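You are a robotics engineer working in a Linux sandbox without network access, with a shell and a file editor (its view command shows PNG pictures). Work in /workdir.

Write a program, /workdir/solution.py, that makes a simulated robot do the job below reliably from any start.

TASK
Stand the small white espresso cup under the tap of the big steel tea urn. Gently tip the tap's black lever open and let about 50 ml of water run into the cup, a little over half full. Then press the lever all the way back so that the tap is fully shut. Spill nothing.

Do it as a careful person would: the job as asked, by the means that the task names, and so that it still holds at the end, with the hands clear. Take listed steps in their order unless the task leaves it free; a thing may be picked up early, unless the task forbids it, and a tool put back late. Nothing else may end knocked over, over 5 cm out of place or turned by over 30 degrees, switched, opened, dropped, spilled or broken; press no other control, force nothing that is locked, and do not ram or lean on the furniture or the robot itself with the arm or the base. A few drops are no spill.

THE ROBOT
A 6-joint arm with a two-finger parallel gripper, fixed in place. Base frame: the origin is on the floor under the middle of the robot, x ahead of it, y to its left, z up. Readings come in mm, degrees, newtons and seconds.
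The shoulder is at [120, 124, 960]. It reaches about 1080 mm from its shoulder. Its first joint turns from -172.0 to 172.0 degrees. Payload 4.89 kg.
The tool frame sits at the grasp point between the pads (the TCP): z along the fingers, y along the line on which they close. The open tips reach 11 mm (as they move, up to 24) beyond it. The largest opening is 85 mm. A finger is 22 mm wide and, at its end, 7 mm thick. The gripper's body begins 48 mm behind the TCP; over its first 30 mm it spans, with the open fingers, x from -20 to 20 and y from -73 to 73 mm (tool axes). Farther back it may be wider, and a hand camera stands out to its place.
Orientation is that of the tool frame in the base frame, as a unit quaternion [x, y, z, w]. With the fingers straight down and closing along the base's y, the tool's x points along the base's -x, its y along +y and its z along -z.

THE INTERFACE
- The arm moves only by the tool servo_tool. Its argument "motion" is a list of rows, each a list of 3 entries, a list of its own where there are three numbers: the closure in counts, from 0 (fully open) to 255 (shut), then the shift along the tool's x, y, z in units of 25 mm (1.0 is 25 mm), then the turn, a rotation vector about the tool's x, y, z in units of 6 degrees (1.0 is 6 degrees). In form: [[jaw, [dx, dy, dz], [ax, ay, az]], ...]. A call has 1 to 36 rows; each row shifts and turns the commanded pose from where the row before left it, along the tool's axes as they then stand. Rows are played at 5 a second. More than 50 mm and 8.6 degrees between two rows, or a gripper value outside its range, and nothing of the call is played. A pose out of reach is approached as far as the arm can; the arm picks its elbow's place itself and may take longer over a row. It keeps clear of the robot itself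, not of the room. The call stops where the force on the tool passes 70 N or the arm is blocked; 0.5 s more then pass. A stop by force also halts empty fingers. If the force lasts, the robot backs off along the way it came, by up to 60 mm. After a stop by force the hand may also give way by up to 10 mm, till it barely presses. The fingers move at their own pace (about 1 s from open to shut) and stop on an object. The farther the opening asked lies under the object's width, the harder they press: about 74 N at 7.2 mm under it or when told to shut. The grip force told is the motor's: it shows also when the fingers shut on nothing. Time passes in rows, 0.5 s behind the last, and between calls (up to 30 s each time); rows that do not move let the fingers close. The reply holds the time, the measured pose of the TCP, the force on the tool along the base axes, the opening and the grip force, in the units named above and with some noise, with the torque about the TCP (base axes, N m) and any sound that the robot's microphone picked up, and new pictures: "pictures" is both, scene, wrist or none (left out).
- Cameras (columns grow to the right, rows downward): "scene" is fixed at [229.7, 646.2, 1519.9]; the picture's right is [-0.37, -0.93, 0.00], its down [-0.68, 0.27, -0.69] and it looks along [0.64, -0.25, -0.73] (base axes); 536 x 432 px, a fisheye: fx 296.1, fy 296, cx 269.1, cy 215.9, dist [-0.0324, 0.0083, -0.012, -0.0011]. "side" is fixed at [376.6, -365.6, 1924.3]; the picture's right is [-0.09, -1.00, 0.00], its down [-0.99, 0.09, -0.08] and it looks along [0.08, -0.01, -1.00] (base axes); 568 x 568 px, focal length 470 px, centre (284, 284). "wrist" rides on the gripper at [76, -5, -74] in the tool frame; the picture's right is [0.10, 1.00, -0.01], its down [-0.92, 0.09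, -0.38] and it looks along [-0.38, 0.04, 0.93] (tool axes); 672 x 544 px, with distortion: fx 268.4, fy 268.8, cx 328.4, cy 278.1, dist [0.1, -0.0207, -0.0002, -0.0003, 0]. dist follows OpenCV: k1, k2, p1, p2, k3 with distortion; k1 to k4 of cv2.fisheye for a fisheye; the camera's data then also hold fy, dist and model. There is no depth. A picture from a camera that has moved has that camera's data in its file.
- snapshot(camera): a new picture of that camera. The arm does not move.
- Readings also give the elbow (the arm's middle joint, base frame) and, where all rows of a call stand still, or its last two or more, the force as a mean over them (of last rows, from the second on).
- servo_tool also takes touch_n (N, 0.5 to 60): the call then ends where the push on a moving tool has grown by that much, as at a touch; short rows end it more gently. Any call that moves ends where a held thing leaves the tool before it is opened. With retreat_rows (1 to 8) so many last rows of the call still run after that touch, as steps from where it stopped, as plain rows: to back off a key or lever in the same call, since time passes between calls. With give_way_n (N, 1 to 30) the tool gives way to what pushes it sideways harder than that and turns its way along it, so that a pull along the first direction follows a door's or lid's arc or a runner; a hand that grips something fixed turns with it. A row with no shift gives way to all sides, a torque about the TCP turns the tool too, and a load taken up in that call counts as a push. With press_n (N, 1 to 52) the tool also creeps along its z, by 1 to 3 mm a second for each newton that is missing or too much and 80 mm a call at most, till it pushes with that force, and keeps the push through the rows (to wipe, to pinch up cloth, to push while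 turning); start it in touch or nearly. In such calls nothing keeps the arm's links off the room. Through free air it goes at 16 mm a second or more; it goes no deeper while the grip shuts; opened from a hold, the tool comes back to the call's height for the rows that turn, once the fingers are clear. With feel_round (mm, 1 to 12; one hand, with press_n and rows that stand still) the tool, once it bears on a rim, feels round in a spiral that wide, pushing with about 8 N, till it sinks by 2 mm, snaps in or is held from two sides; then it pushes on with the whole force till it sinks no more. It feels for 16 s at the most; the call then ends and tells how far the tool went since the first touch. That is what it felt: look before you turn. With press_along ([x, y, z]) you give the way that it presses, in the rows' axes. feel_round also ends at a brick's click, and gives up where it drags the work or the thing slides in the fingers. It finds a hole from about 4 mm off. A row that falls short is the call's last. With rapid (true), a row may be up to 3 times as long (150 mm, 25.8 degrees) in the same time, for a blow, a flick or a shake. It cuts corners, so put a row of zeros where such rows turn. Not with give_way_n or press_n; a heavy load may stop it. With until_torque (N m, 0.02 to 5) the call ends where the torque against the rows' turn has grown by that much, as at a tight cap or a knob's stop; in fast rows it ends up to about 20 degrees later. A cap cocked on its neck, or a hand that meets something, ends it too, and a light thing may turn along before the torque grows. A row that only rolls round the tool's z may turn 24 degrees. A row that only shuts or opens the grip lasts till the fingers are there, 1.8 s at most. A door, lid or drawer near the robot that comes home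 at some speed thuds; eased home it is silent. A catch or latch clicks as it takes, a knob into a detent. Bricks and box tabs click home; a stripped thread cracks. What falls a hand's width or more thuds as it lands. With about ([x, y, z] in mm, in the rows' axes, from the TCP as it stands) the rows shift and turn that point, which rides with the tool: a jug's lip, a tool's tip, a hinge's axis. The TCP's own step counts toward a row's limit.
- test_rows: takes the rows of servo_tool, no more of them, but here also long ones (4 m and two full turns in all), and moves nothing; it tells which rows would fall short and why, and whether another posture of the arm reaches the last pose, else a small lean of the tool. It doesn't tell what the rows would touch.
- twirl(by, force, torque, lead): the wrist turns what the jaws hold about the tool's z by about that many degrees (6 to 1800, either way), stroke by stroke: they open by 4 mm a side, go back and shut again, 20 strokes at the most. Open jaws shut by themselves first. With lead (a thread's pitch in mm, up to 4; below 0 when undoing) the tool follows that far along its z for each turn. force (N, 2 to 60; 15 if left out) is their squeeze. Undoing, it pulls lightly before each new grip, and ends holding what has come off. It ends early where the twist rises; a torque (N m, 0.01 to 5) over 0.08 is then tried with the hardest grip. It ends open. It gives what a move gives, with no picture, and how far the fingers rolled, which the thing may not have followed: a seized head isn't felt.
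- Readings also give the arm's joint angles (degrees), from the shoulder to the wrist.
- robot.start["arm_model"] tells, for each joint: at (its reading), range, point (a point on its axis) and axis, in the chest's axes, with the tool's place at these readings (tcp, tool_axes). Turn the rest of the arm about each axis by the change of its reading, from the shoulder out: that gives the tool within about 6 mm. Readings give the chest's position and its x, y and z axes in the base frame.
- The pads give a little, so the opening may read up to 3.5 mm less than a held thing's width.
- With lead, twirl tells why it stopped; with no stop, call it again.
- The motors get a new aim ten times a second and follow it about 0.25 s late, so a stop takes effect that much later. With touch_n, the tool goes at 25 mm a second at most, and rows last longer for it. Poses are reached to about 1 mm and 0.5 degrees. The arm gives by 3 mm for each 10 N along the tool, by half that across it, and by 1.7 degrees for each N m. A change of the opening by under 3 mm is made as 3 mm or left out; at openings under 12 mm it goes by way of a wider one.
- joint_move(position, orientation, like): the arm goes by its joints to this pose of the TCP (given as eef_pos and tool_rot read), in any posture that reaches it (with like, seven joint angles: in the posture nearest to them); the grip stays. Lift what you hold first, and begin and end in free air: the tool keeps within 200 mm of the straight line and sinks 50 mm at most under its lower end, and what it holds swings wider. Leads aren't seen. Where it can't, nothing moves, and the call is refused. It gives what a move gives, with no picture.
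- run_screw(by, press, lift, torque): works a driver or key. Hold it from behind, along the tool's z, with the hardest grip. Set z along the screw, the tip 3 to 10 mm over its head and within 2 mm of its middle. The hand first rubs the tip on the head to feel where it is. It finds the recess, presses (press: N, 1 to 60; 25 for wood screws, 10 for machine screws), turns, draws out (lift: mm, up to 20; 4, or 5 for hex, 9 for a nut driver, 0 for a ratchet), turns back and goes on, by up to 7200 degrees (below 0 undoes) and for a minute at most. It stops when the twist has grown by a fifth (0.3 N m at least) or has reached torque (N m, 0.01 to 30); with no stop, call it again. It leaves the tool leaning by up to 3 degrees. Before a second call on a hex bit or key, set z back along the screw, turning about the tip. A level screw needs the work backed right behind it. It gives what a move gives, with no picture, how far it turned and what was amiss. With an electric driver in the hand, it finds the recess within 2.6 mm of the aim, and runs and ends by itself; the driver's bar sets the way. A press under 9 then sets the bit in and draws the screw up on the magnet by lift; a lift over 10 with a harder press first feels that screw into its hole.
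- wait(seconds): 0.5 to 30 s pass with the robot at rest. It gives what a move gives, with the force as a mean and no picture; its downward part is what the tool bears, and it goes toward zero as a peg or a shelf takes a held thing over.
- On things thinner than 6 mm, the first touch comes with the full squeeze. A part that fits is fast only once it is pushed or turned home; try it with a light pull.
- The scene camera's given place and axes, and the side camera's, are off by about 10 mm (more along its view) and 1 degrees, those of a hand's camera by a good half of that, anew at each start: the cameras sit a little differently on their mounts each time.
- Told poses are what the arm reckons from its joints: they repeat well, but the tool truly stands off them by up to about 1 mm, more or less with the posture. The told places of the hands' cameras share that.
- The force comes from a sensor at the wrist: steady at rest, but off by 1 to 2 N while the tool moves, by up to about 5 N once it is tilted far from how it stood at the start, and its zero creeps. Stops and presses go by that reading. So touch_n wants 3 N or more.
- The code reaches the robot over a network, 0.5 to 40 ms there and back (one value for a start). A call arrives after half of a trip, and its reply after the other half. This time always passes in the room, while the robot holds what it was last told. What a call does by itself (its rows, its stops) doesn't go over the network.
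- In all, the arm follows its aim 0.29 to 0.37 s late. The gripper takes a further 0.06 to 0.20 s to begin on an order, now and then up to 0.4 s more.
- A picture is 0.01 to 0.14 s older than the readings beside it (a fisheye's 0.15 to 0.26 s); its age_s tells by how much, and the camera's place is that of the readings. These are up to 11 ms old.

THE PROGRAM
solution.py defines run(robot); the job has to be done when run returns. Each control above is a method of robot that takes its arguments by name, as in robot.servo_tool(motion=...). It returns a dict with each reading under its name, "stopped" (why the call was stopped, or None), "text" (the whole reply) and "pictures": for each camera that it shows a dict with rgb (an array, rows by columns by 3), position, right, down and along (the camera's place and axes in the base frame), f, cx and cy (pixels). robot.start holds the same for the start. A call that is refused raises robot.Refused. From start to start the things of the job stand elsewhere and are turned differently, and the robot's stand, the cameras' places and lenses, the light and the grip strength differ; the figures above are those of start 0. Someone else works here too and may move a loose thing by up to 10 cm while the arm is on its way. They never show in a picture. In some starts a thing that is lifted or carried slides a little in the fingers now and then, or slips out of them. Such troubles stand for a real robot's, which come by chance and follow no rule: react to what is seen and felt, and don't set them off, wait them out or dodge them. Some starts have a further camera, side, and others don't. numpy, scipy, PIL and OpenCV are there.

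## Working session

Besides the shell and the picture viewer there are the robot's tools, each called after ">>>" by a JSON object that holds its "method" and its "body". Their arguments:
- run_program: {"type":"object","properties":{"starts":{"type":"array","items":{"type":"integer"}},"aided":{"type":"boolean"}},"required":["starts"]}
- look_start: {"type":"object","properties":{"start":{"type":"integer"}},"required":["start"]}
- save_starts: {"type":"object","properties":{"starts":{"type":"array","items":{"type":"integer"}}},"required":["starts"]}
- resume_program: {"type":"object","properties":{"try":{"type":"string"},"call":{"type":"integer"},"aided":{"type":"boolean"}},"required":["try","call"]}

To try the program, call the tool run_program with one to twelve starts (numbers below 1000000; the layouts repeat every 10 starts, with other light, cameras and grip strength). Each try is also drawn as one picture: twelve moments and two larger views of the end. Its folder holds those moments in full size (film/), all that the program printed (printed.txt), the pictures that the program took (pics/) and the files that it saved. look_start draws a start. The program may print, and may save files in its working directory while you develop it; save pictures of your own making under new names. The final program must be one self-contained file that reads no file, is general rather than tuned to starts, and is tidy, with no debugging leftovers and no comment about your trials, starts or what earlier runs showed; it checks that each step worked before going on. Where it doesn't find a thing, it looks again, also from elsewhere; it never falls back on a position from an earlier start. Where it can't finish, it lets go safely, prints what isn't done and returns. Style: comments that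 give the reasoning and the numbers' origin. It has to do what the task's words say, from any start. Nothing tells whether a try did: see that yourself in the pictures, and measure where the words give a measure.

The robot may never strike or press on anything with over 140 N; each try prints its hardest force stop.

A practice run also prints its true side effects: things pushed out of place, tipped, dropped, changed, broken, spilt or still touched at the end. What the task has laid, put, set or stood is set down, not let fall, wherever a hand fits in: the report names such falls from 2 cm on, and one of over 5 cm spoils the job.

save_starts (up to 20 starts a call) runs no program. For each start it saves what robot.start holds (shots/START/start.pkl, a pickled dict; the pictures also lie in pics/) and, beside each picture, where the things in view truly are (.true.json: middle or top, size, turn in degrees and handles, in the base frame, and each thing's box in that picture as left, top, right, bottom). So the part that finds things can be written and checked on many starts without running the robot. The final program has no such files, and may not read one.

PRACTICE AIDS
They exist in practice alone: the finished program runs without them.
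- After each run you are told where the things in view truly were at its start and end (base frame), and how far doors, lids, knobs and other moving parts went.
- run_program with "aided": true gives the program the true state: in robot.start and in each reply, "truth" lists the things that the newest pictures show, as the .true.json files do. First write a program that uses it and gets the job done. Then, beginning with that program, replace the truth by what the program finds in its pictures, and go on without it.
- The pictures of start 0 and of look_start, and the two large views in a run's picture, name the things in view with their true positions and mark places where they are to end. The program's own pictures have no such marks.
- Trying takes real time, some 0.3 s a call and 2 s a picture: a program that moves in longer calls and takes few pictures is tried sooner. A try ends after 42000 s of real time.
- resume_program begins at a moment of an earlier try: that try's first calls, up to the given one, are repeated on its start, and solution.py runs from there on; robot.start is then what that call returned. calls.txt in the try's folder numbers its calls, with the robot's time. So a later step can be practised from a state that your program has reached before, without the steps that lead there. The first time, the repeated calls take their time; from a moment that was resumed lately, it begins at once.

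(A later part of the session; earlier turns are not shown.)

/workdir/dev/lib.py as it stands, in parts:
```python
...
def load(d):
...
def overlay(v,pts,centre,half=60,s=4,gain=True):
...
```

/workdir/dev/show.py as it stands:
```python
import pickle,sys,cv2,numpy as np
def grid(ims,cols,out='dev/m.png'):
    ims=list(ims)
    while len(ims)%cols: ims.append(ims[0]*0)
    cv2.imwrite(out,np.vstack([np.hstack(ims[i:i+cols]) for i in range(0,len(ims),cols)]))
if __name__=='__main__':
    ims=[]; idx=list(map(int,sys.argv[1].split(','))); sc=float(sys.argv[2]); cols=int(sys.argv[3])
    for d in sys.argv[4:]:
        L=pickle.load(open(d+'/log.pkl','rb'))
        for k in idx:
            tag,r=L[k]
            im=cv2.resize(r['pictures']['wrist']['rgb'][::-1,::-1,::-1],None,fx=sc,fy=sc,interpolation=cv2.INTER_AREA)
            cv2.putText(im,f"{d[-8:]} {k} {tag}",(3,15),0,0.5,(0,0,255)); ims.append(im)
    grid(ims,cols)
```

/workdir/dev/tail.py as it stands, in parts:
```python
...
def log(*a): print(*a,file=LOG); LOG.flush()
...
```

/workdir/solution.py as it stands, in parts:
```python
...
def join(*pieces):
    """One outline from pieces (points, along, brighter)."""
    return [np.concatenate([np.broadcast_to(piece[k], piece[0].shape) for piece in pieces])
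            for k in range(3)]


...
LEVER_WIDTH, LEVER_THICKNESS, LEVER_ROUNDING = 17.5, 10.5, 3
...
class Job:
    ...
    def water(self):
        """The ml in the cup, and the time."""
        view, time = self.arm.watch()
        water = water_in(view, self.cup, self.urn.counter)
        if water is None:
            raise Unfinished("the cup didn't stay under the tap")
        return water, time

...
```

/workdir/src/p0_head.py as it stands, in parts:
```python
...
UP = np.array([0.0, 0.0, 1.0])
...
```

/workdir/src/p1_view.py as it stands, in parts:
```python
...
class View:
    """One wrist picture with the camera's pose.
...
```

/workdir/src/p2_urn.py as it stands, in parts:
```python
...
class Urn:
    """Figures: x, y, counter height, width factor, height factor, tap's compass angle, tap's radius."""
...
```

>>> {"method": "run_program", "body": {"starts": [25,26,27,28,29,32], "aided": true}}

```text
start 25: the program ran to its end; ended at 482 s after 196 calls; force stops 0; side effects: none; picture: runs/018_start25/film.png
truly, at the start (base frame, mm): espresso cup middle [449.0, -478.0, 946.0], turned -43.0 degrees; teapot lid middle [80.0, -654.0, 1050.0], turned 156.0 degrees
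truly, at the end (base frame, mm): espresso cup middle [534.0, -770.0, 946.0], turned -57.0 degrees
truly, parts that move: tea urn tap lever turns from 0 (shut) to 60 (open) degrees: 0 at the start, 0 to 0 on the way, 0 at the end; tea urn heat dial turns from 180 (shut) to 0 (open) degrees: 180 at the start, 180 to 180 on the way, 180 at the end; tea top drawer slides from 0 (shut) to 412 (open) mm: 0 at the start, 0 to 0 on the way, 0 at the end; hot chocolate machine mains switch turns from 0 (shut) to 50 (open) degrees: -0 at the start, -0 to -0 on the way, -0 at the end; half cup button slides from 0 (shut) to 4 (open) mm: -0 at the start, -0 to -0 on the way, -0 at the end
Not done: drawing 50 ml of water; the lever is out of reach.

start 26: the program ran to its end; ended at 392 s after 181 calls; force stops 0; side effects: none; picture: runs/018_start26/film.png
truly, at the start (base frame, mm): espresso cup middle [604.0, 32.0, 919.0], turned 73.0 degrees; half cup button middle [565.0, 525.0, 1242.0], slid to -0.0 (shut 0.0, open 4.0)
truly, at the end (base frame, mm): espresso cup middle [681.0, 17.0, 919.0], turned 72.0 degrees; urn lid middle [819.0, -54.0, 1298.0], turned -139.0 degrees; tea urn tap lever middle [718.0, 64.0, 1064.0], turned to 0.0 degrees (shut 0.0, open 60.0); teapot lid middle [539.0, -320.0, 1020.0], turned -7.0 degrees; teapot middle [535.0, -320.0, 951.0], turned -7.0 degrees
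truly, parts that move: half cup button slides from 0 (shut) to 4 (open) mm: -0 at the start, -0 to -0 on the way, -0 at the end; hot chocolate button slides from 0 (shut) to 4 (open) mm: -0 at the start, -0 to -0 on the way, -0 at the end; hot chocolate machine mains switch turns from 0 (shut) to 50 (open) degrees: -0 at the start, -0 to -0 on the way, -0 at the end; tea urn tap lever turns from 0 (shut) to 60 (open) degrees: 0 at the start, 0 to 0 on the way, 0 at the end; tea urn heat dial turns from 180 (shut) to 0 (open) degrees: 180 at the start, 180 to 180 on the way, 180 at the end
Not done: standing the cup under the tap and drawing the water; there is no clear way to bring the cup under the tap.

start 27: the program ran to its end; ended at 286 s after 132 calls; force stops 0; side effects: none; picture: runs/018_start27/film.png
truly, at the start (base frame, mm): espresso cup middle [329.0, -484.0, 910.0], turned 69.0 degrees; teapot lid middle [126.0, -545.0, 1009.0], turned -100.0 degrees; teapot middle [126.0, -542.0, 941.0], turned -100.0 degrees; tea urn tap lever middle [472.0, -680.0, 1052.0], turned to 0.0 degrees (shut 0.0, open 60.0); urn lid middle [410.0, -820.0, 1281.0], turned 156.0 degrees
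truly, at the end (base frame, mm): espresso cup middle [481.0, -661.0, 910.0], turned 67.0 degrees; teapot lid middle [126.0, -545.0, 1009.0], turned -100.0 degrees
truly, parts that move: tea urn tap lever turns from 0 (shut) to 60 (open) degrees: 0 at the start, 0 to 6.6 on the way, 0 at the end; tea urn heat dial turns from 180 (shut) to 0 (open) degrees: 180 at the start, 180 to 180 on the way, 180 at the end; hot chocolate machine mains switch turns from 0 (shut) to 50 (open) degrees: -0 at the start, -0 to -0 on the way, -0 at the end; half cup button slides from 0 (shut) to 4 (open) mm: -0 at the start, -0 to -0 on the way, -0 at the end
Done: the cup holds about 53 ml, and the tap is shut.

start 28: the program ran to its end; ended at 274 s after 128 calls; force stops 0; side effects: something was spilt; picture: runs/018_start28/film.png
truly, at the start (base frame, mm): espresso cup middle [672.0, -382.0, 911.0], turned 137.0 degrees; teapot lid middle [252.0, -561.0, 1011.0], turned -146.0 degrees; teapot middle [255.0, -559.0, 942.0], turned -146.0 degrees; tea urn tap lever middle [518.0, -664.0, 1054.0], turned to 0.0 degrees (shut 0.0, open 60.0)
truly, at the end (base frame, mm): espresso cup middle [517.0, -641.0, 911.0], turned 81.0 degrees; teapot lid middle [252.0, -561.0, 1011.0], turned -146.0 degrees; teapot middle [255.0, -559.0, 942.0], turned -146.0 degrees
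truly, parts that move: tea urn tap lever turns from 0 (shut) to 60 (open) degrees: 0 at the start, 0 to 7.1 on the way, -0 at the end; tea urn heat dial turns from 180 (shut) to 0 (open) degrees: 180 at the start, 180 to 180 on the way, 180 at the end; tea top drawer slides from 0 (shut) to 392 (open) mm: 0 at the start, 0 to 0 on the way, 0 at the end
Done: the cup holds about 55 ml, and the tap is shut.

start 29: the program ran to its end; ended at 323 s after 136 calls; force stops 0; side effects: none; picture: runs/018_start29/film.png
truly, at the start (base frame, mm): espresso cup middle [290.0, -399.0, 924.0], turned 28.0 degrees; teapot lid middle [171.0, -556.0, 1025.0], turned -154.0 degrees; teapot middle [174.0, -554.0, 955.0], turned -154.0 degrees; tea bag middle [-109.0, -626.0, 904.0]; tea bag middle [-117.0, -705.0, 904.0]; tea bag middle [-198.0, -616.0, 904.0]; tea box middle [-162.0, -700.0, 916.0], turned 174.0 degrees; tea bag middle [-207.0, -695.0, 904.0]; tea bag middle [-126.0, -785.0, 904.0]; teapot lid middle [123.0, -889.0, 1025.0], turned -179.0 degrees; tea urn tap lever middle [369.0, -714.0, 1069.0], turned to 0.0 degrees (shut 0.0, open 60.0)
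truly, at the end (base frame, mm): espresso cup middle [348.0, -697.0, 924.0], turned 141.0 degrees; teapot lid middle [171.0, -556.0, 1025.0], turned -154.0 degrees; teapot middle [174.0, -554.0, 955.0], turned -154.0 degrees; tea urn tap lever middle [369.0, -714.0, 1069.0], turned to 0.1 degrees (shut 0.0, open 60.0)
truly, parts that move: tea urn tap lever turns from 0 (shut) to 60 (open) degrees: 0 at the start, 0 to 7.3 on the way, 0.1 at the end; tea urn heat dial turns from 180 (shut) to 0 (open) degrees: 180 at the start, 180 to 180 on the way, 180 at the end; tea top drawer slides from 0 (shut) to 400 (open) mm: 0 at the start, 0 to 0 on the way, 0 at the end
Done: the cup holds about 51 ml, and the tap is shut.

start 32: the program ran to its end; ended at 346 s after 166 calls; force stops 0; side effects: none; picture: runs/018_start32/film.png
truly, at the start (base frame, mm): espresso cup middle [642.0, -544.0, 901.0], turned -51.0 degrees; teapot lid middle [104.0, -549.0, 1001.0], turned 159.0 degrees; teapot middle [107.0, -550.0, 932.0], turned 159.0 degrees; tea urn tap lever middle [473.0, -683.0, 1044.0], turned to 0.0 degrees (shut 0.0, open 60.0)
truly, at the end (base frame, mm): espresso cup middle [459.0, -685.0, 901.0], turned -157.0 degrees; teapot lid middle [104.0, -549.0, 1001.0], turned 159.0 degrees
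truly, parts that move: tea urn tap lever turns from 0 (shut) to 60 (open) degrees: 0 at the start, 0 to 7.1 on the way, 0 at the end; tea urn heat dial turns from 180 (shut) to 0 (open) degrees: 180 at the start, 180 to 180 on the way, 180 at the end; hot chocolate machine mains switch turns from 0 (shut) to 50 (open) degrees: -0 at the start, -0 to -0 on the way, -0 at the end; half cup button slides from 0 (shut) to 4 (open) mm: -0 at the start, -0 to -0 on the way, -0 at the end; hot chocolate button slides from 0 (shut) to 4 (open) mm: -0 at the start, -0 to -0 on the way, -0 at the end
Done: the cup holds about 55 ml, and the tap is shut.
```

```bash
cd /workdir; cat > dev/lg.sh <<'E'
#!/bin/bash
# usage: lg.sh run from to
awk "/$2/{f=1} /$3/{if(f){print; exit}} f" runs/$1/log.txt | grep -v snap | sed 's/stopped in row \([0-9]*\): the force on the tool changed by as much as was asked; the command[a-z ]*/TOUCH\1 /; s/array//g; s/  */ /g; s/\.0\([],]\)/\1/g' | cut -c1-${4:-200}
E
chmod +x dev/lg.sh; dev/lg.sh 018_start28 "find_urn None" "zzz"; cat runs/018_start28/printed.txt; tail -5 runs/018_start28/calls.txt
```

```text
== 89.4 v13 find_urn None [ 517.4 -664. 1031.3] 887.4 0.975 0.973
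49 101.3 36 [636.1, -436.7, 1097.9] [-0.1, -0.2, 0.4] 85.1 0.2 
50 106.2 21 [699, -360.6, 1088.3] [-0.7, -0.1, 0] 85.1 0.0 
53 109.2 12 [655, -388.7, 1087.7] [0.1, 0, 0.1] 85.1 0.0 
56 112.5 13 [656.5, -443.7, 1087.5] [-0.6, 0.9, 0.2] 85.1 0.0 
== 112.5 v16 find_cup [3] [ 685.8 -395.1 939.3] w 0.96 h 138.0 lean 0 s 2.21 off 317.2
60 131.1 20 [682.3, -392, 1016.8] [-0.2, -0.2, 0] 85.1 0.1 [([672, -382, 911], 137, 0, [884, 939]), 0]
== 131.1 v16 begin_plan plan m 5.2 c 2.1 handle 180 appr [ 682.1 -391.8 1016.3 -42. 80. -0. ] way [([ 682.1, -391.8, 953.3, -42. , 52. , -0. ]), ([ 522.2, -605.3, 953.3, -97.8, 52. , 0. ]), ([ 515.4, 
== 131.1 v17 cup_has_stayed True 
62 134.5 13 [682.4, -391.8, 960.6] [0.2, 0.1, -0.1] 85.1 0.1 [([672, -382, 911], 137, 0, [884, 939]), 0]
== 134.5 v18 cup_has_stayed True 
64 136.5 6 [681.7, -391.6, 935.8] [-0.1, 0.1, 0.2] 85.1 0.1 [([672, -382, 911], 137, 0, [884, 939]), 0]
== 136.5 v19 cup_has_stayed True 
66 139.5 11 [682.5, -392.1, 936.4] [0.1, 0.4, 0.3] 85.1 0.1 [([672, -382, 911], 137, 0, [884, 939]), 0]
67 142.0 5 [682.5, -392.1, 936.7] [0.3, 0, 0.5] 58.9 72.6 [([672, -383, 911], 137, 0, [884, 939]), 0]
== 142.0 v19 grip_cup True 
68 156.1 36 [514.2, -654.4, 953.5] [0, 0.2, -1.4] 58.9 72.4 [([516, -641, 928], 81, 0, [901, 956]), 0]
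69 159.5 19 TOUCH14 [514.4, -654.9, 937.1] [0.2, -0.4, 0.2] 58.9 72.6 [([516, -641, 912], 81, 0, [884, 939]), 0]
70 161.5 4 [514.4, -654.8, 937.1] [-0.1, -0.4, -0.1] 85.1 0.0 
71 165.2 15 [520.5, -611.4, 991.9] [0, -0.3, -0.5] 85.1 0.1 [([517, -641, 911], 81, 0, [884, 939]), 0]
== 165.2 v19 let_go None 
73 170.5 23 [552.1, -573.3, 1086.1] [0, 0, -0.9] 85.1 0.1 [([517, -641, 911], 81, 0, [884, 939]), 0]
76 175.4 21 [455.4, -591.2, 1086.9] [0.4, 0.6, 0.1] 85.1 0.0 [([517, -641, 911], 81, 0, [884, 939]), 0]
79 180.6 22 [410.3, -681.1, 1084.3] [-0.9, 0.2, 0.3] 85.1 0.1 [([517, -641, 911], 81, 0, [884, 939]), 0]
== 180.6 v22 find_cup [3] [ 513.2 -659.5 941.3] w 0.99 h 82.0 lean 0 s 3.05 off 6.2
== 180.6 v22 stand_cup None 
82 198.1 23 [501, -638.2, 1125.2] [-0.2, 0.3, 0] 85.1 0.0 [([517, -641, 911], 81, 0, [884, 939]), 0]
84 200.6 6 [500.8, -638.3, 1125.3] [-0.6, 0.1, -0.2] 39.7 0.2 [([517, -641, 911], 81, 0, [884, 939]), 0]
85 203.6 12 [513.7, -657.9, 1080.4] [0, -0.5, -0.2] 39.7 0.4 [([517, -641, 911], 81, 0, [884, 939]), 0]
86 205.2 0 [513.7, -657.8, 1080.5] [-0.1, -0.1, -0.2] 39.7 0.0 
87 207.2 4 [514.2, -657.6, 1080.5] [-0.2, 4.2, 0.4] 17.6 45.6 
88 208.7 0 [514.2, -657.6, 1080.5] [0.6, 3, -0.3] 17.6 45.3 
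89 209.7 2 [514.2, -657.6, 1080.5] [-0.2, 0.6, -0.1] 17.6 45.2 
90 211.2 0 [514.1, -657.5, 1080.5] [0.5, 0.8, -0.2] 17.6 45.7 
91 212.1 1 [514.1, -657.5, 1080.5] [-1.1, 0.2, -0.1] 17.6 45.8 [([517, -641, 911], 81, 0, [884, 939]), 0.1]
== 212.1 v23 water [ 0. 212.1] 
92 214.1 6 [511.2, -652.4, 1079.3] [0, 2, 0.4] 17.6 46.0 
93 214.9 1 [511.3, -652.5, 1079.3] [-1.2, 0.3, 0.1] 17.6 45.6 [([517, -641, 911], 81, 0, [884, 939]), 6.9]
== 214.9 v23 water [ 0. 214.9] 
94 215.9 1 [511.3, -652.5, 1079.3] [0.3, 1.9, 0.2] 17.6 46.0 [([517, -641, 911], 81, 0, [884, 939]), 6.9]
== 215.9 v23 water [ 0. 215.9] 
95 216.9 1 [511.3, -652.6, 1079.2] [-1.8, 0.5, 0.3] 17.6 46.3 [([517, -641, 911], 81, 0, [884, 939]), 6.9]
== 216.9 v23 water [ 0. 216.9] 
96 217.9 1 [511.3, -652.6, 1079.2] [0.5, 1.5, 0.2] 17.6 45.8 [([517, -641, 911], 81, 0, [884, 939]), 6.9]
== 217.9 v23 water [ 11.6 217.9] 
97 218.9 1 [511.3, -652.6, 1079.2] [0.7, 1.6, 0.2] 17.6 46.2 [([517, -641, 911], 81, 0, [884, 939]), 7]
== 218.9 v23 water [ 17. 218.9] 
98 219.8 1 [511.4, -652.7, 1079.1] [0.3, 0.8, 0.2] 17.6 45.5 [([517, -641, 911], 81, 0, [884, 939]), 7]
== 219.8 v23 water [ 16. 219.8] 
99 220.8 1 [511.4, -652.7, 1079.1] [0.3, 0.7, 0.4] 17.6 46.7 [([517, -641, 911], 81, 0, [884, 939]), 7]
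== 220.8 v23 water [ 19.7 220.8] 
100 221.8 1 [511.4, -652.7, 1079.1] [-1.5, 0.2, 0.1] 17.6 45.5 [([517, -641, 911], 81, 0, [884, 939]), 7]
== 221.8 v23 water [ 21.4 221.8] 
101 222.8 1 [511.4, -652.7, 1079] [-0.7, -0.2, 0] 17.6 45.8 [([517, -641, 911], 81, 0, [884, 939]), 7]
== 222.8 v23 water [ 26.4 222.8] 
102 223.7 1 [511.4, -652.7, 1079] [-0.8, -0.3, 0.3] 17.6 45.8 [([517, -641, 911], 81, 0, [884, 939]), 7]
== 223.7 v23 water [ 27.9 223.7] 
103 224.7 1 [511.4, -652.8, 1079] [0.4, 0.5, 0.2] 17.6 46.3 [([517, -641, 911], 81, 0, [884, 939]), 7]
== 224.7 v23 water [ 30.5 224.7] 
104 225.7 1 [511.4, -652.8, 1079] [-1.3, -0.2, 0.3] 17.6 45.4 [([517, -641, 911], 81, 0, [884, 939]), 7]
== 225.7 v23 water [ 34.1 225.7] 
105 226.7 1 [511.4, -652.8, 1078.9] [-0.8, -0.3, 0.1] 17.6 46.2 [([517, -641, 911], 81, 0, [884, 939]), 7]
== 226.7 v23 water [ 36.5 226.7] 
106 227.7 1 [511.5, -652.8, 1078.9] [-0.7, -0.7, 0.4] 17.6 45.9 [([517, -641, 911], 81, 0, [884, 939]), 7]
== 227.7 v23 water [ 38.6 227.7] 
107 228.6 1 [511.5, -652.8, 1078.9] [0.8, 0.8, 0.3] 17.6 46.2 [([517, -641, 911], 81, 0, [884, 939]), 7]
== 228.6 v23 water [ 41.5 228.6] 
108 229.6 1 [511.5, -652.8, 1078.9] [0.4, 0.5, 0.4] 17.6 45.9 [([517, -641, 911], 81, 0, [884, 939]), 7]
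== 229.6 v23 water [ 45. 229.6] 
109 230.6 1 [511.5, -652.8, 1078.9] [0.8, 0.8, 0.2] 17.6 46.2 [([517, -641, 911], 81, 0, [884, 939]), 7]
== 230.6 v23 water [ 47.7 230.6] 
110 231.5 1 [511.5, -652.8, 1078.8] [-0.7, -0.4, 0.3] 17.6 46.1 [([517, -641, 911], 81, 0, [884, 939]), 7]
== 231.5 v23 water [ 48.6 231.5] 
111 232.5 1 [511.5, -652.9, 1078.8] [1, 0.7, 0.1] 17.6 46.0 [([517, -641, 911], 81, 0, [884, 939]), 7.1]
== 232.5 v23 water [ 51.4 232.5] 
112 233.9 3 [514.8, -658.1, 1080.1] [1, 1.3, 0.2] 17.6 46.2 
113 235.6 1 [514.8, -658.1, 1080.1] [0.2, 0.2, 0.3] 17.6 46.3 [([517, -641, 911], 81, 0, [884, 939]), 0]
== 235.6 v23 water [ 53.8 235.6] 
114 236.6 1 [514.8, -658.1, 1080.1] [1.8, 1.5, 0.3] 17.6 45.8 [([517, -641, 911], 81, 0, [884, 939]), 0]
== 236.6 v23 water [ 54.2 236.6] 
115 237.7 2 [514.8, -658.1, 1080.1] [-0.3, 0.2, 0.4] 17.6 46.2 
116 238.8 0 [514.8, -658.1, 1080.1] [1.9, 1.7, 0.4] 17.6 46.3 
117 239.8 2 [514.8, -658.1, 1080.1] [-1.6, 2.2, 0.4] 17.6 46.1 
118 240.8 0 [514.9, -658.3, 1080.2] [-2.1, 5.2, 0.4] 17.6 46.0 
== 240.8 v23 press_shut True 
119 243.5 4 [514.9, -659.4, 1080.2] [0.1, 0.1, 0.2] 40.0 0.2 
120 245.5 7 [501.8, -637.7, 1124.6] [0.1, -0.5, -0.2] 40.0 0.1 
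121 247.9 5 [501.4, -637.7, 1125.5] [0.3, -0.4, 0] 85.1 0.2 
== 247.9 v23 work_tap True 
122 248.7 1 [501.4, -637.7, 1125.5] [0.2, -0.1, -0.2] 85.1 0.0 [([517, -641, 911], 81, 0, [884, 939]), -0]
== 248.7 v23 water [ 54.2 248.7] 
123 255.4 0 [501.4, -637.7, 1125.5] [0.5, -0.3, -0.1] 85.1 0.0 
124 256.2 1 [501.4, -637.7, 1125.5] [0.4, -0.4, -0.3] 85.1 0.1 [([517, -641, 911], 81, 0, [884, 939]), -0]
== 256.2 v23 water [ 54.7 256.2] 
== 256.2 v23 draw_water 54.713799632838914 
126 264.2 36 [414.7, -506, 1209] [-0.2, -0.4, -0.3] 85.1 0.1 
127 272.1 36 [328.5, -374, 1292.4] [0.2, 0, -0.5] 85.1 0.2 
128 274.3 8 [311.9, -348.4, 1308.6] [-0.3, -0.2, 0] 85.1 0.0 
== 274.3 v23 stand_clear None 
Done: the cup holds about 55 ml, and the tap is shut.
124 256.2 s servo_tool
125 256.4 s test_rows
126 264.2 s servo_tool
127 272.1 s servo_tool
128 274.3 s servo_tool
```

View /workdir/runs/018_start28/film.png

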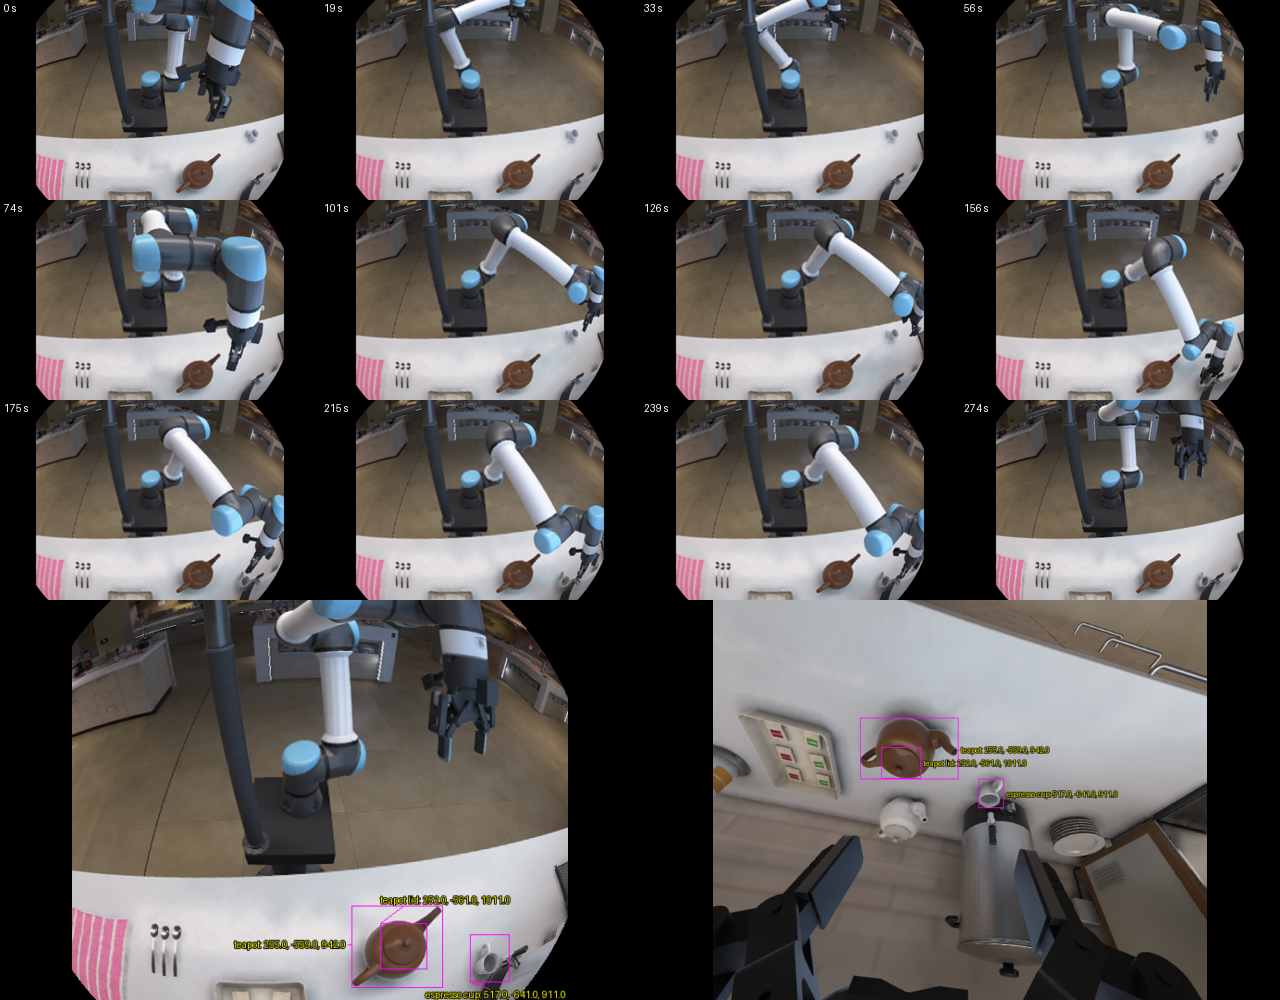

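```bash
cd /workdir && ls runs/018_start28/pics | grep png | tr '\n' ' '; cat > dev/pp.py <<'E'
import sys,glob,cv2,numpy as np
sys.path.insert(0,'dev')
from show import grid
d=sys.argv[1]; F=sorted(glob.glob(f'runs/{d}/pics/*_wrist.png')); ims=[]
for k in sys.argv[2].split(','):
    f=F[int(k)]; im=np.ascontiguousarray(cv2.imread(f)[::-1,::-1]); cv2.putText(im,f[-13:],(3,15),0,.5,(0,0,255)); ims.append(im)
grid(ims,2)
E
python3 dev/pp.py 018_start28 -23,-22,-10,-1
```

```text
000_scene.png 000_side.png 000_wrist.png 001_wrist.png 006_wrist.png 009_wrist.png 012_wrist.png 016_wrist.png 019_wrist.png 022_wrist.png 026_wrist.png 029_wrist.png 041_wrist.png 046_wrist.png 052_wrist.png 055_wrist.png 059_wrist.png 064_wrist.png 068_wrist.png 071_wrist.png 075_wrist.png 076_wrist.png 077_wrist.png 079_wrist.png 080_wrist.png 081_wrist.png 082_wrist.png 083_wrist.png 085_wrist.png 087_wrist.png 089_wrist.png 092_wrist.png 093_wrist.png 095_wrist.png 097_wrist.png 099_wrist.png 100_wrist.png 103_wrist.png 104_wrist.png 105_wrist.png 106_wrist.png 113_wrist.png 115_wrist.png 117_wrist.png 118_wrist.png 119_wrist.png 120_wrist.png 121_wrist.png 122_wrist.png 123_wrist.png 124_wrist.png 125_wrist.png 126_wrist.png 127_wrist.png 128_wrist.png 130_wrist.png 131_wrist.png 132_wrist.png 133_wrist.png 134_wrist.png 135_wrist.png 137_wrist.png 138_wrist.png 147_wrist.png 150_wrist.png 
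```

View /workdir/dev/m.png

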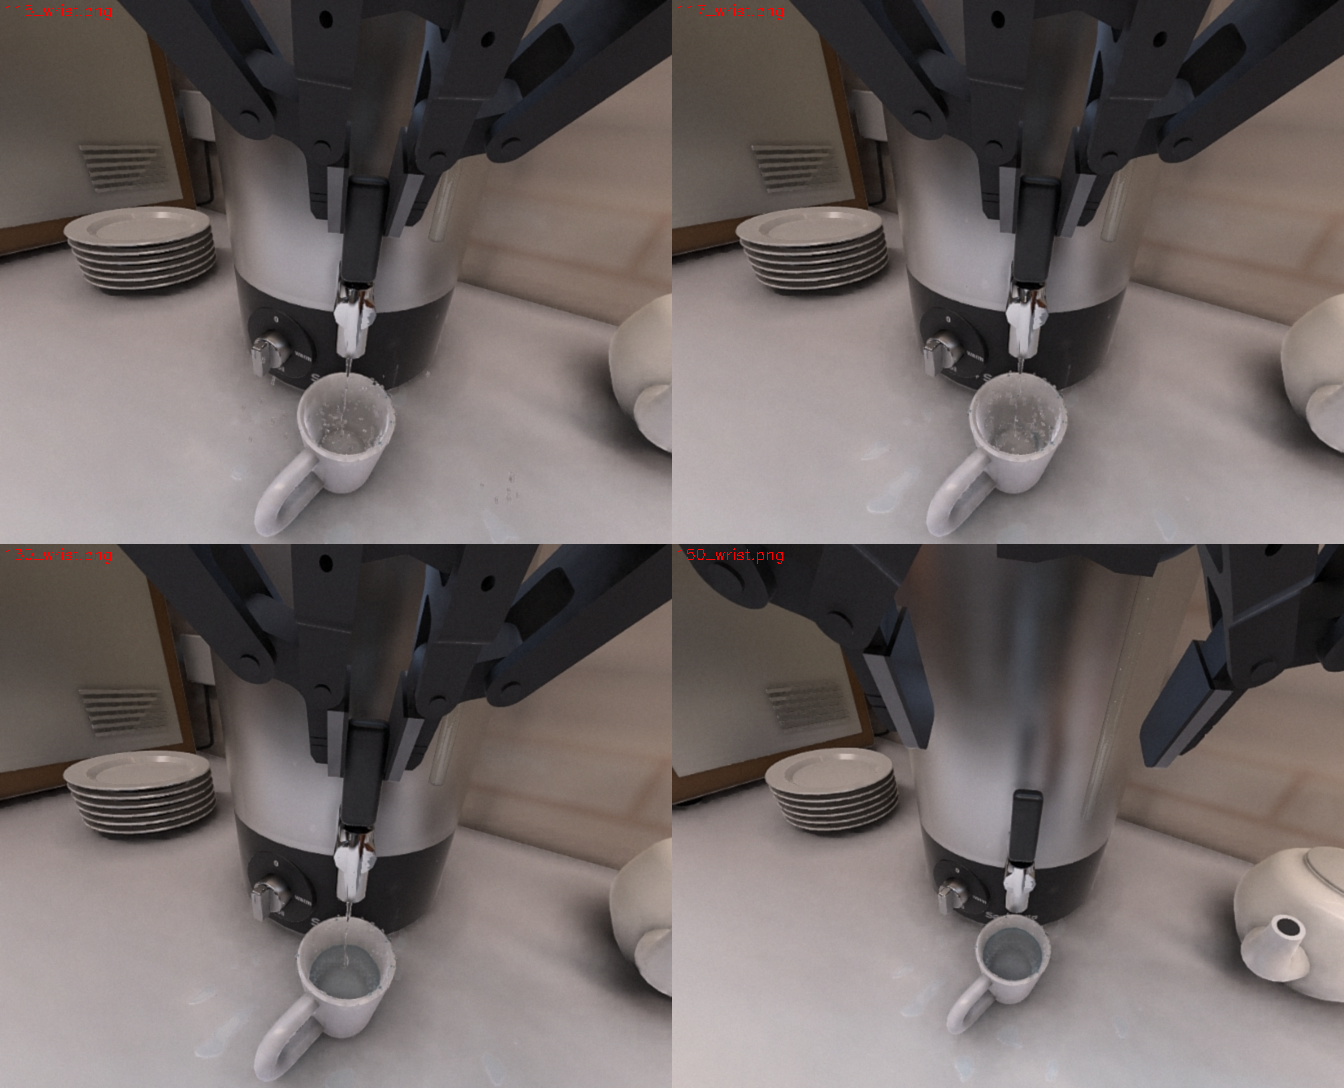

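```bash
cd /workdir; cat > dev/t26.py <<'E'
from lib import *
ims=[]
for d in sys.argv[2:]:
    D=pickle.load(open(f'runs/{d}/d.pkl','rb')); u=Urn(D['urn']); rim=D['cup']['rim']
    for k in map(int,sys.argv[1].split(',')):
        r=D['pour'][k][1]; v=View(r['pictures']['wrist'],D['fix']); im=overlay(v,np.zeros((0,3)),rim-20*UP,80,2,False)
        cv2.putText(im,f"{d[4:]} {k} {r['t']-D['pour'][0][1]['t']:.1f}",(3,15),0,.5,(0,0,255)); ims.append(im)
grid(ims,len(sys.argv[1].split(',')))
E
timeout 200 python3 dev/t26.py 1,2,3,4,6 018_start27 018_start28 018_start29 018_start32 017_start22
```

```text
(no output)
```

View /workdir/dev/m.png

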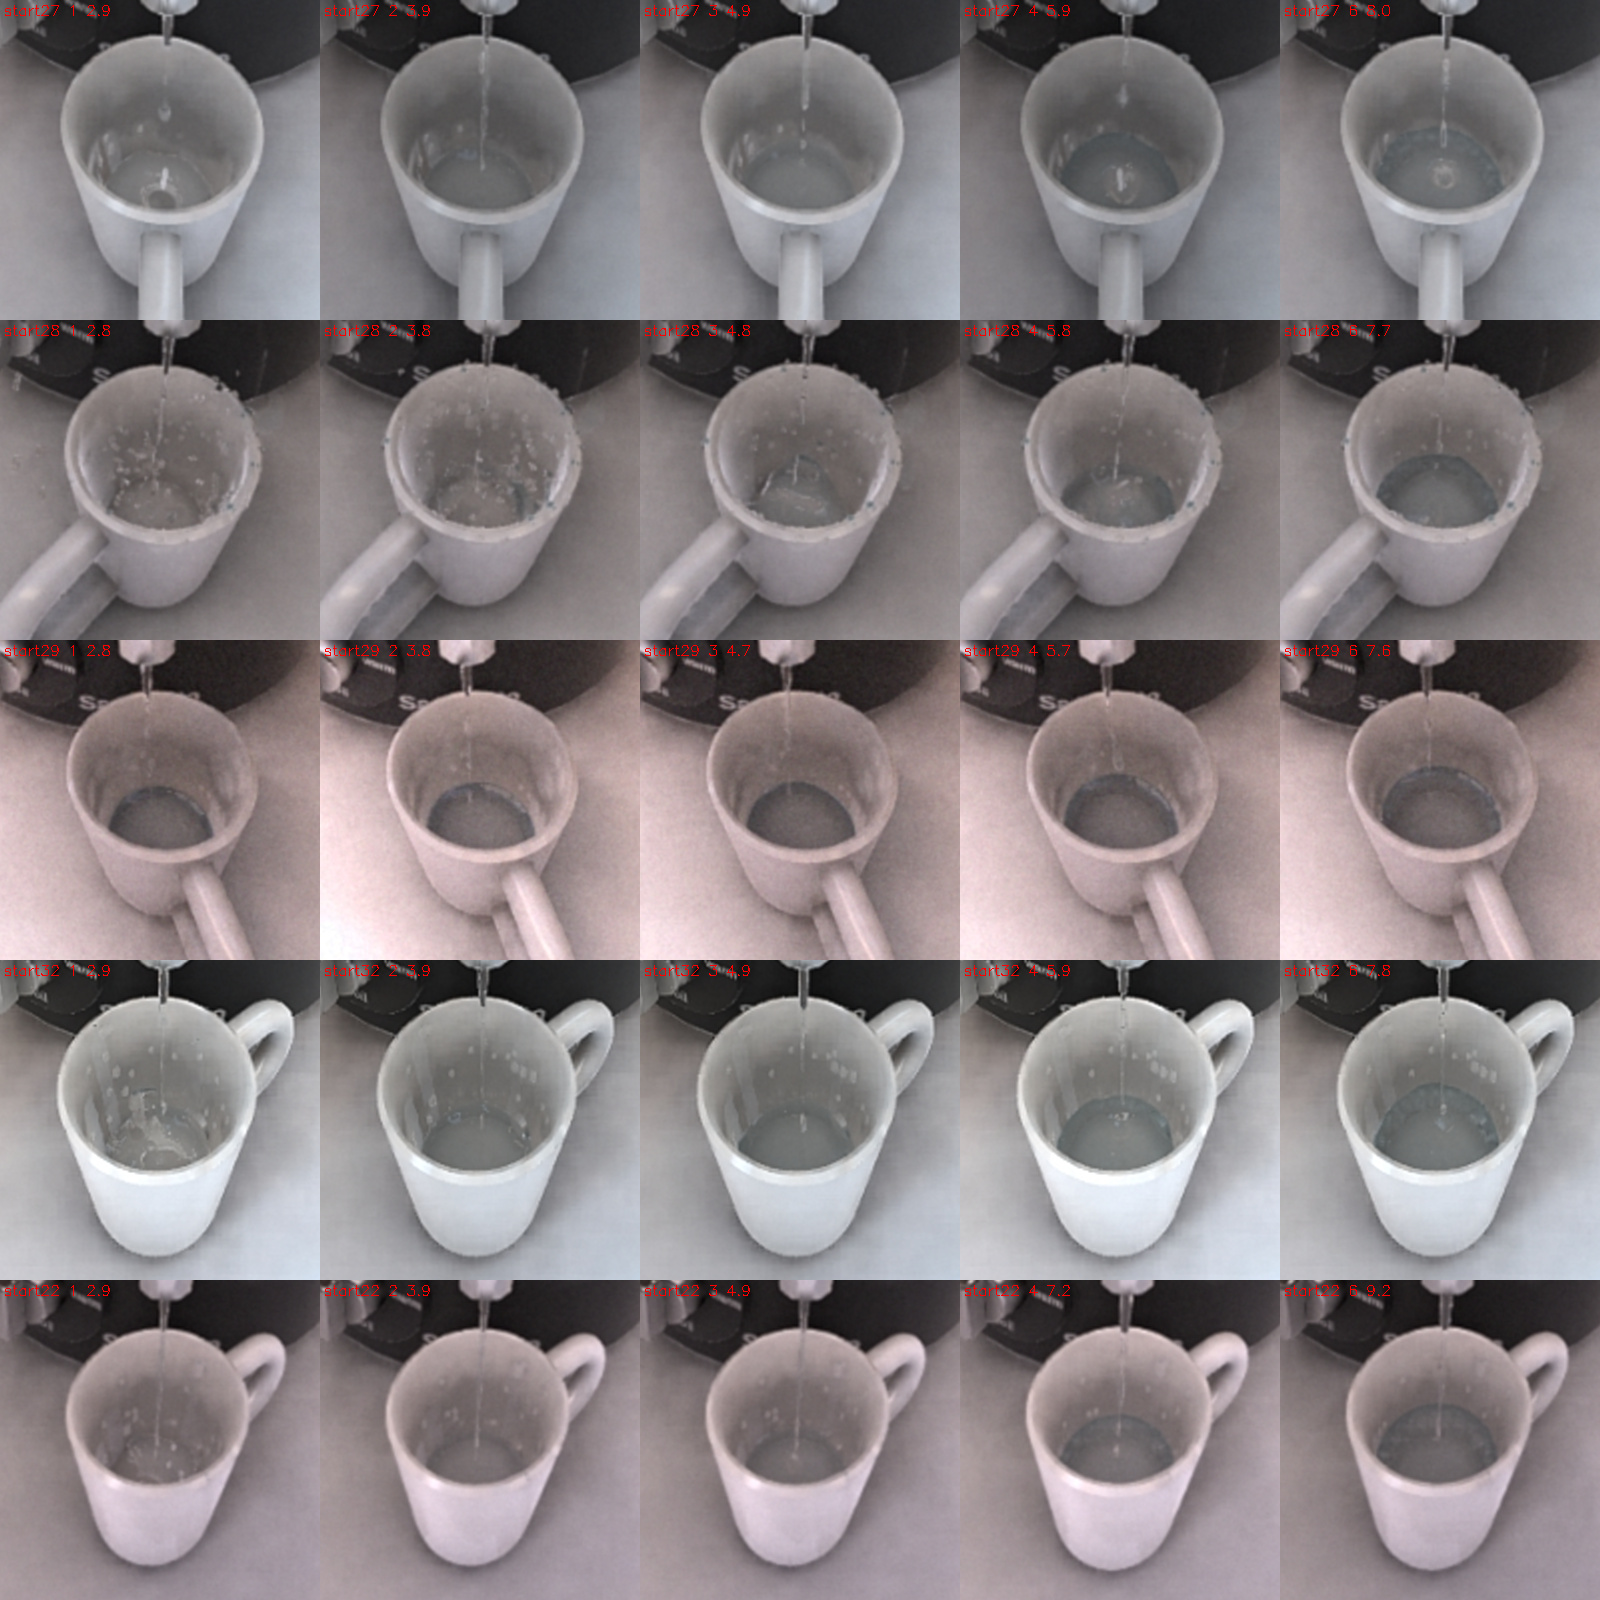

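```bash
cd /workdir && cat > dev/t27.py <<'E'
from lib import *
ims=[]
d=sys.argv[1]
D=pickle.load(open(f'runs/{d}/d.pkl','rb')); u=Urn(D['urn']); rim=D['cup']['rim']
for k in map(int,sys.argv[2].split(',')):
    r=D['pour'][k][1]; v=View(r['pictures']['wrist'],D['fix']); im=overlay(v,np.zeros((0,3)),rim-5*UP,80,4,True)
    cv2.putText(im,f"{d[4:]} {k} {r['t']-D['pour'][0][1]['t']:.1f}",(3,15),0,.5,(0,0,255)); ims.append(im)
grid(ims,2)
E
timeout 200 python3 dev/t27.py 018_start28 0,1,2,3; sed -n 85,95p runs/018_start28/calls.txt
```

```text
85 203.6 s servo_tool
86 205.2 s wait
87 207.2 s servo_tool
88 208.7 s wait
89 209.7 s servo_tool
90 211.2 s wait
91 212.1 s servo_tool
92 214.1 s servo_tool
93 214.9 s servo_tool
94 215.9 s servo_tool
95 216.9 s servo_tool
```

View /workdir/dev/m.png

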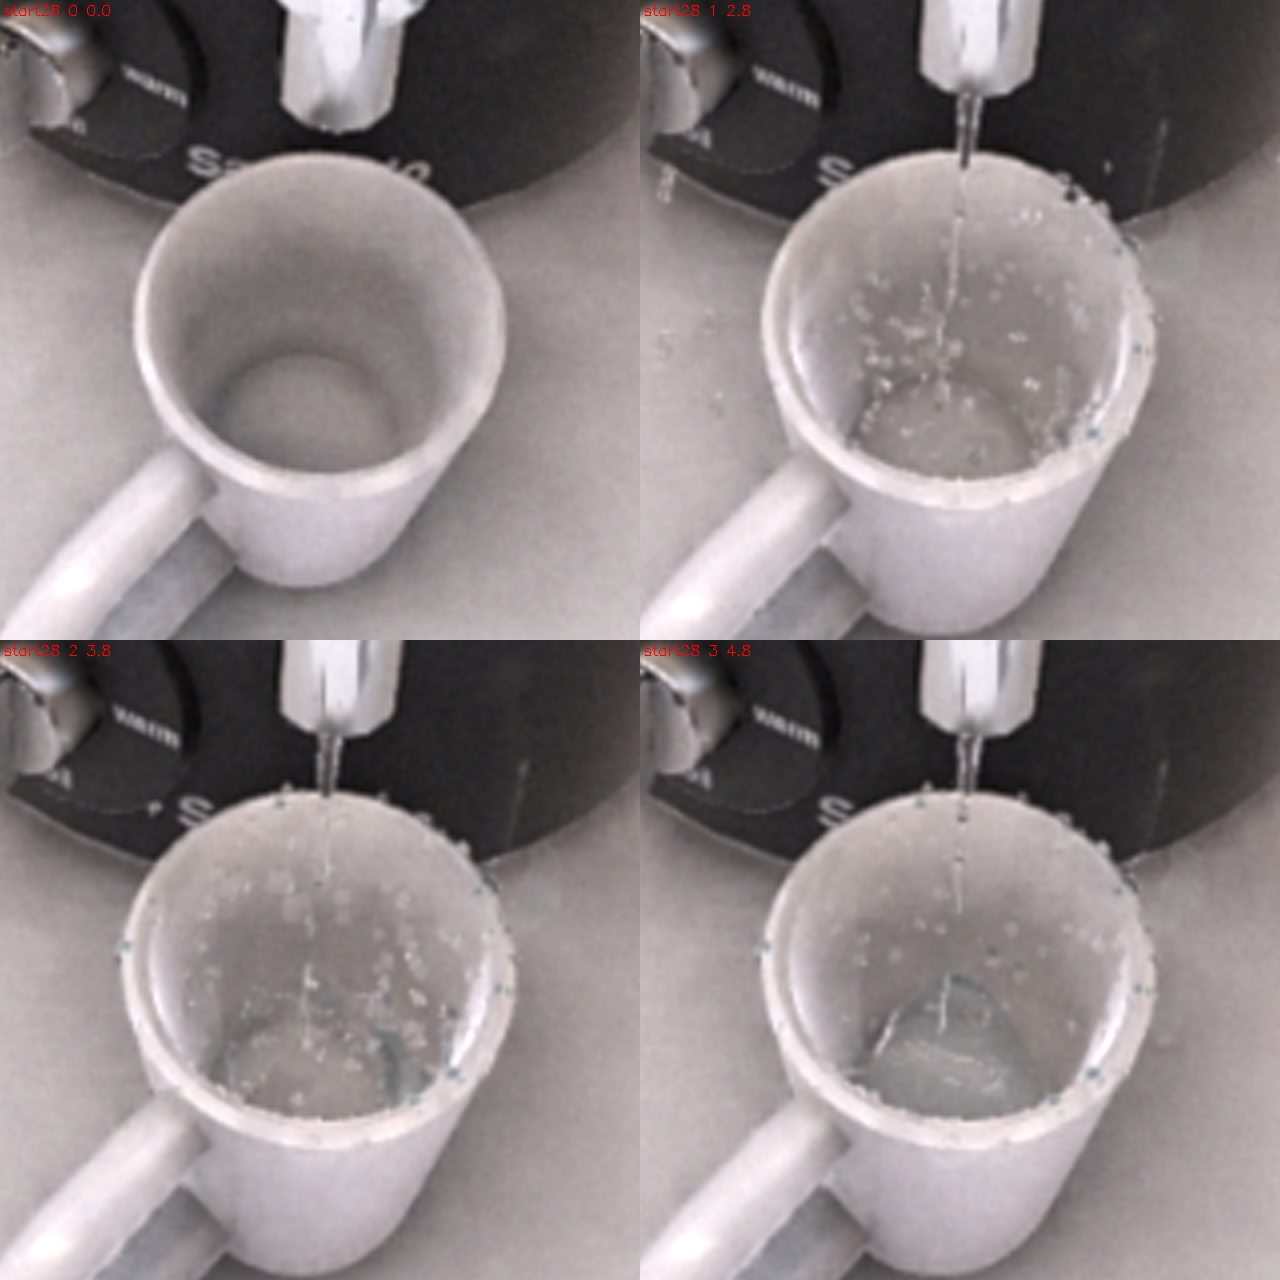

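```bash
cd /workdir && cat > dev/mkpour.py <<'E'
import sys,pickle,glob
d,prof=sys.argv[1],sys.argv[2]
D=pickle.load(open(f'runs/{d}/d.pkl','rb'))
s=''.join(open(f).read() for f in sorted(glob.glob('src/p*.py')))
s+=f'''
import pickle
def run(robot):
    j=Job(robot); a=j.arm; a.fix[:]={D['fix'].tolist()}; j.urn=Urn({D['urn'].tolist()})
    j.cup=SimpleNamespace(rim=np.array({D['cup']['rim'].tolist()}),wide={float(D['cup']['wide'])})
    a.width=LEVER_WIDTH*j.urn.wide-4.5; P=[]
    def w(n):
        for _ in range(n):
            x=j.water(); P.append(('pour',a.reply)); print(round(x[0]),a.reply['ft_force'][:2],end='; ')
    t=j.tip_lever; W=LEVER_WIDTH*j.urn.wide
    w(1)
    {prof}
    t(-1.5); w(1)
    pickle.dump(dict(fix=a.fix,urn=j.urn.figures,cup=vars(j.cup),pour=P),open('d.pkl','wb'))
'''
open('solution.py','w').write(s)
E
python3 dev/mkpour.py 018_start28 "t(7); w(5)"
```

```text
(no output)
```

>>> {"method": "resume_program", "body": {"try": "018_start28", "call": 90}}

```text
start 28: the program ran to its end; ended at 221 s after 10 calls; force stops 0; side effects: tea urn tap is still touched; picture: runs/019_start28/film.png
truly, at the start (base frame, mm): espresso cup middle [672.0, -382.0, 911.0], turned 137.0 degrees; teapot lid middle [252.0, -561.0, 1011.0], turned -146.0 degrees; teapot middle [255.0, -559.0, 942.0], turned -146.0 degrees; tea urn tap lever middle [518.0, -664.0, 1054.0], turned to 0.0 degrees (shut 0.0, open 60.0)
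truly, at the end (base frame, mm): espresso cup middle [517.0, -641.0, 911.0], turned 81.0 degrees; tea urn tap lever middle [518.0, -664.0, 1054.0], turned to -0.0 degrees (shut 0.0, open 60.0); tea urn heat dial middle [592.0, -671.0, 934.0], turned to 180.0 degrees (shut 180.0, open 0.0); tea urn middle [586.0, -772.0, 1076.0], turned -148.0 degrees; urn lid middle [599.0, -793.0, 1283.0], turned -148.0 degrees; teapot lid middle [252.0, -561.0, 1011.0], turned -146.0 degrees; teapot middle [255.0, -559.0, 942.0], turned -146.0 degrees; teapot lid middle [282.0, -852.0, 1011.0], turned -123.0 degrees; teapot middle [284.0, -849.0, 942.0], turned -123.0 degrees; saucer middle [866.0, -733.0, 948.0], turned 60.0 degrees; saucer middle [866.0, -733.0, 937.0], turned 60.0 degrees; saucer middle [866.0, -733.0, 927.0], turned 60.0 degrees; saucer middle [866.0, -733.0, 916.0], turned 60.0 degrees; saucer middle [866.0, -733.0, 905.0], turned 60.0 degrees; saucer middle [866.0, -733.0, 894.0], turned 60.0 degrees
truly, parts that move: tea urn tap lever turns from 0 (shut) to 60 (open) degrees: 0 at the start, 0 to 6.8 on the way, -0 at the end; tea urn heat dial turns from 180 (shut) to 0 (open) degrees: 180 at the start, 180 to 180 on the way, 180 at the end; tea top drawer slides from 0 (shut) to 392 (open) mm: 0 at the start, 0 to 0 on the way, 0 at the end
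0 [-0.6, 0.3]; 0 [-1.5, 2.4]; 0 [-0.4, 2.7]; 10 [-1.1, 2.0]; 13 [-1.0, 1.8]; 13 [-0.9, 2.1]; 17 [-5.3, 5.9];
```

```bash
cd /workdir; timeout 200 python3 dev/t26.py 1,2,3,4 018_start28 019_start28 017_start20 017_start21 017_start23 017_start24
```

```text
(no output)
```

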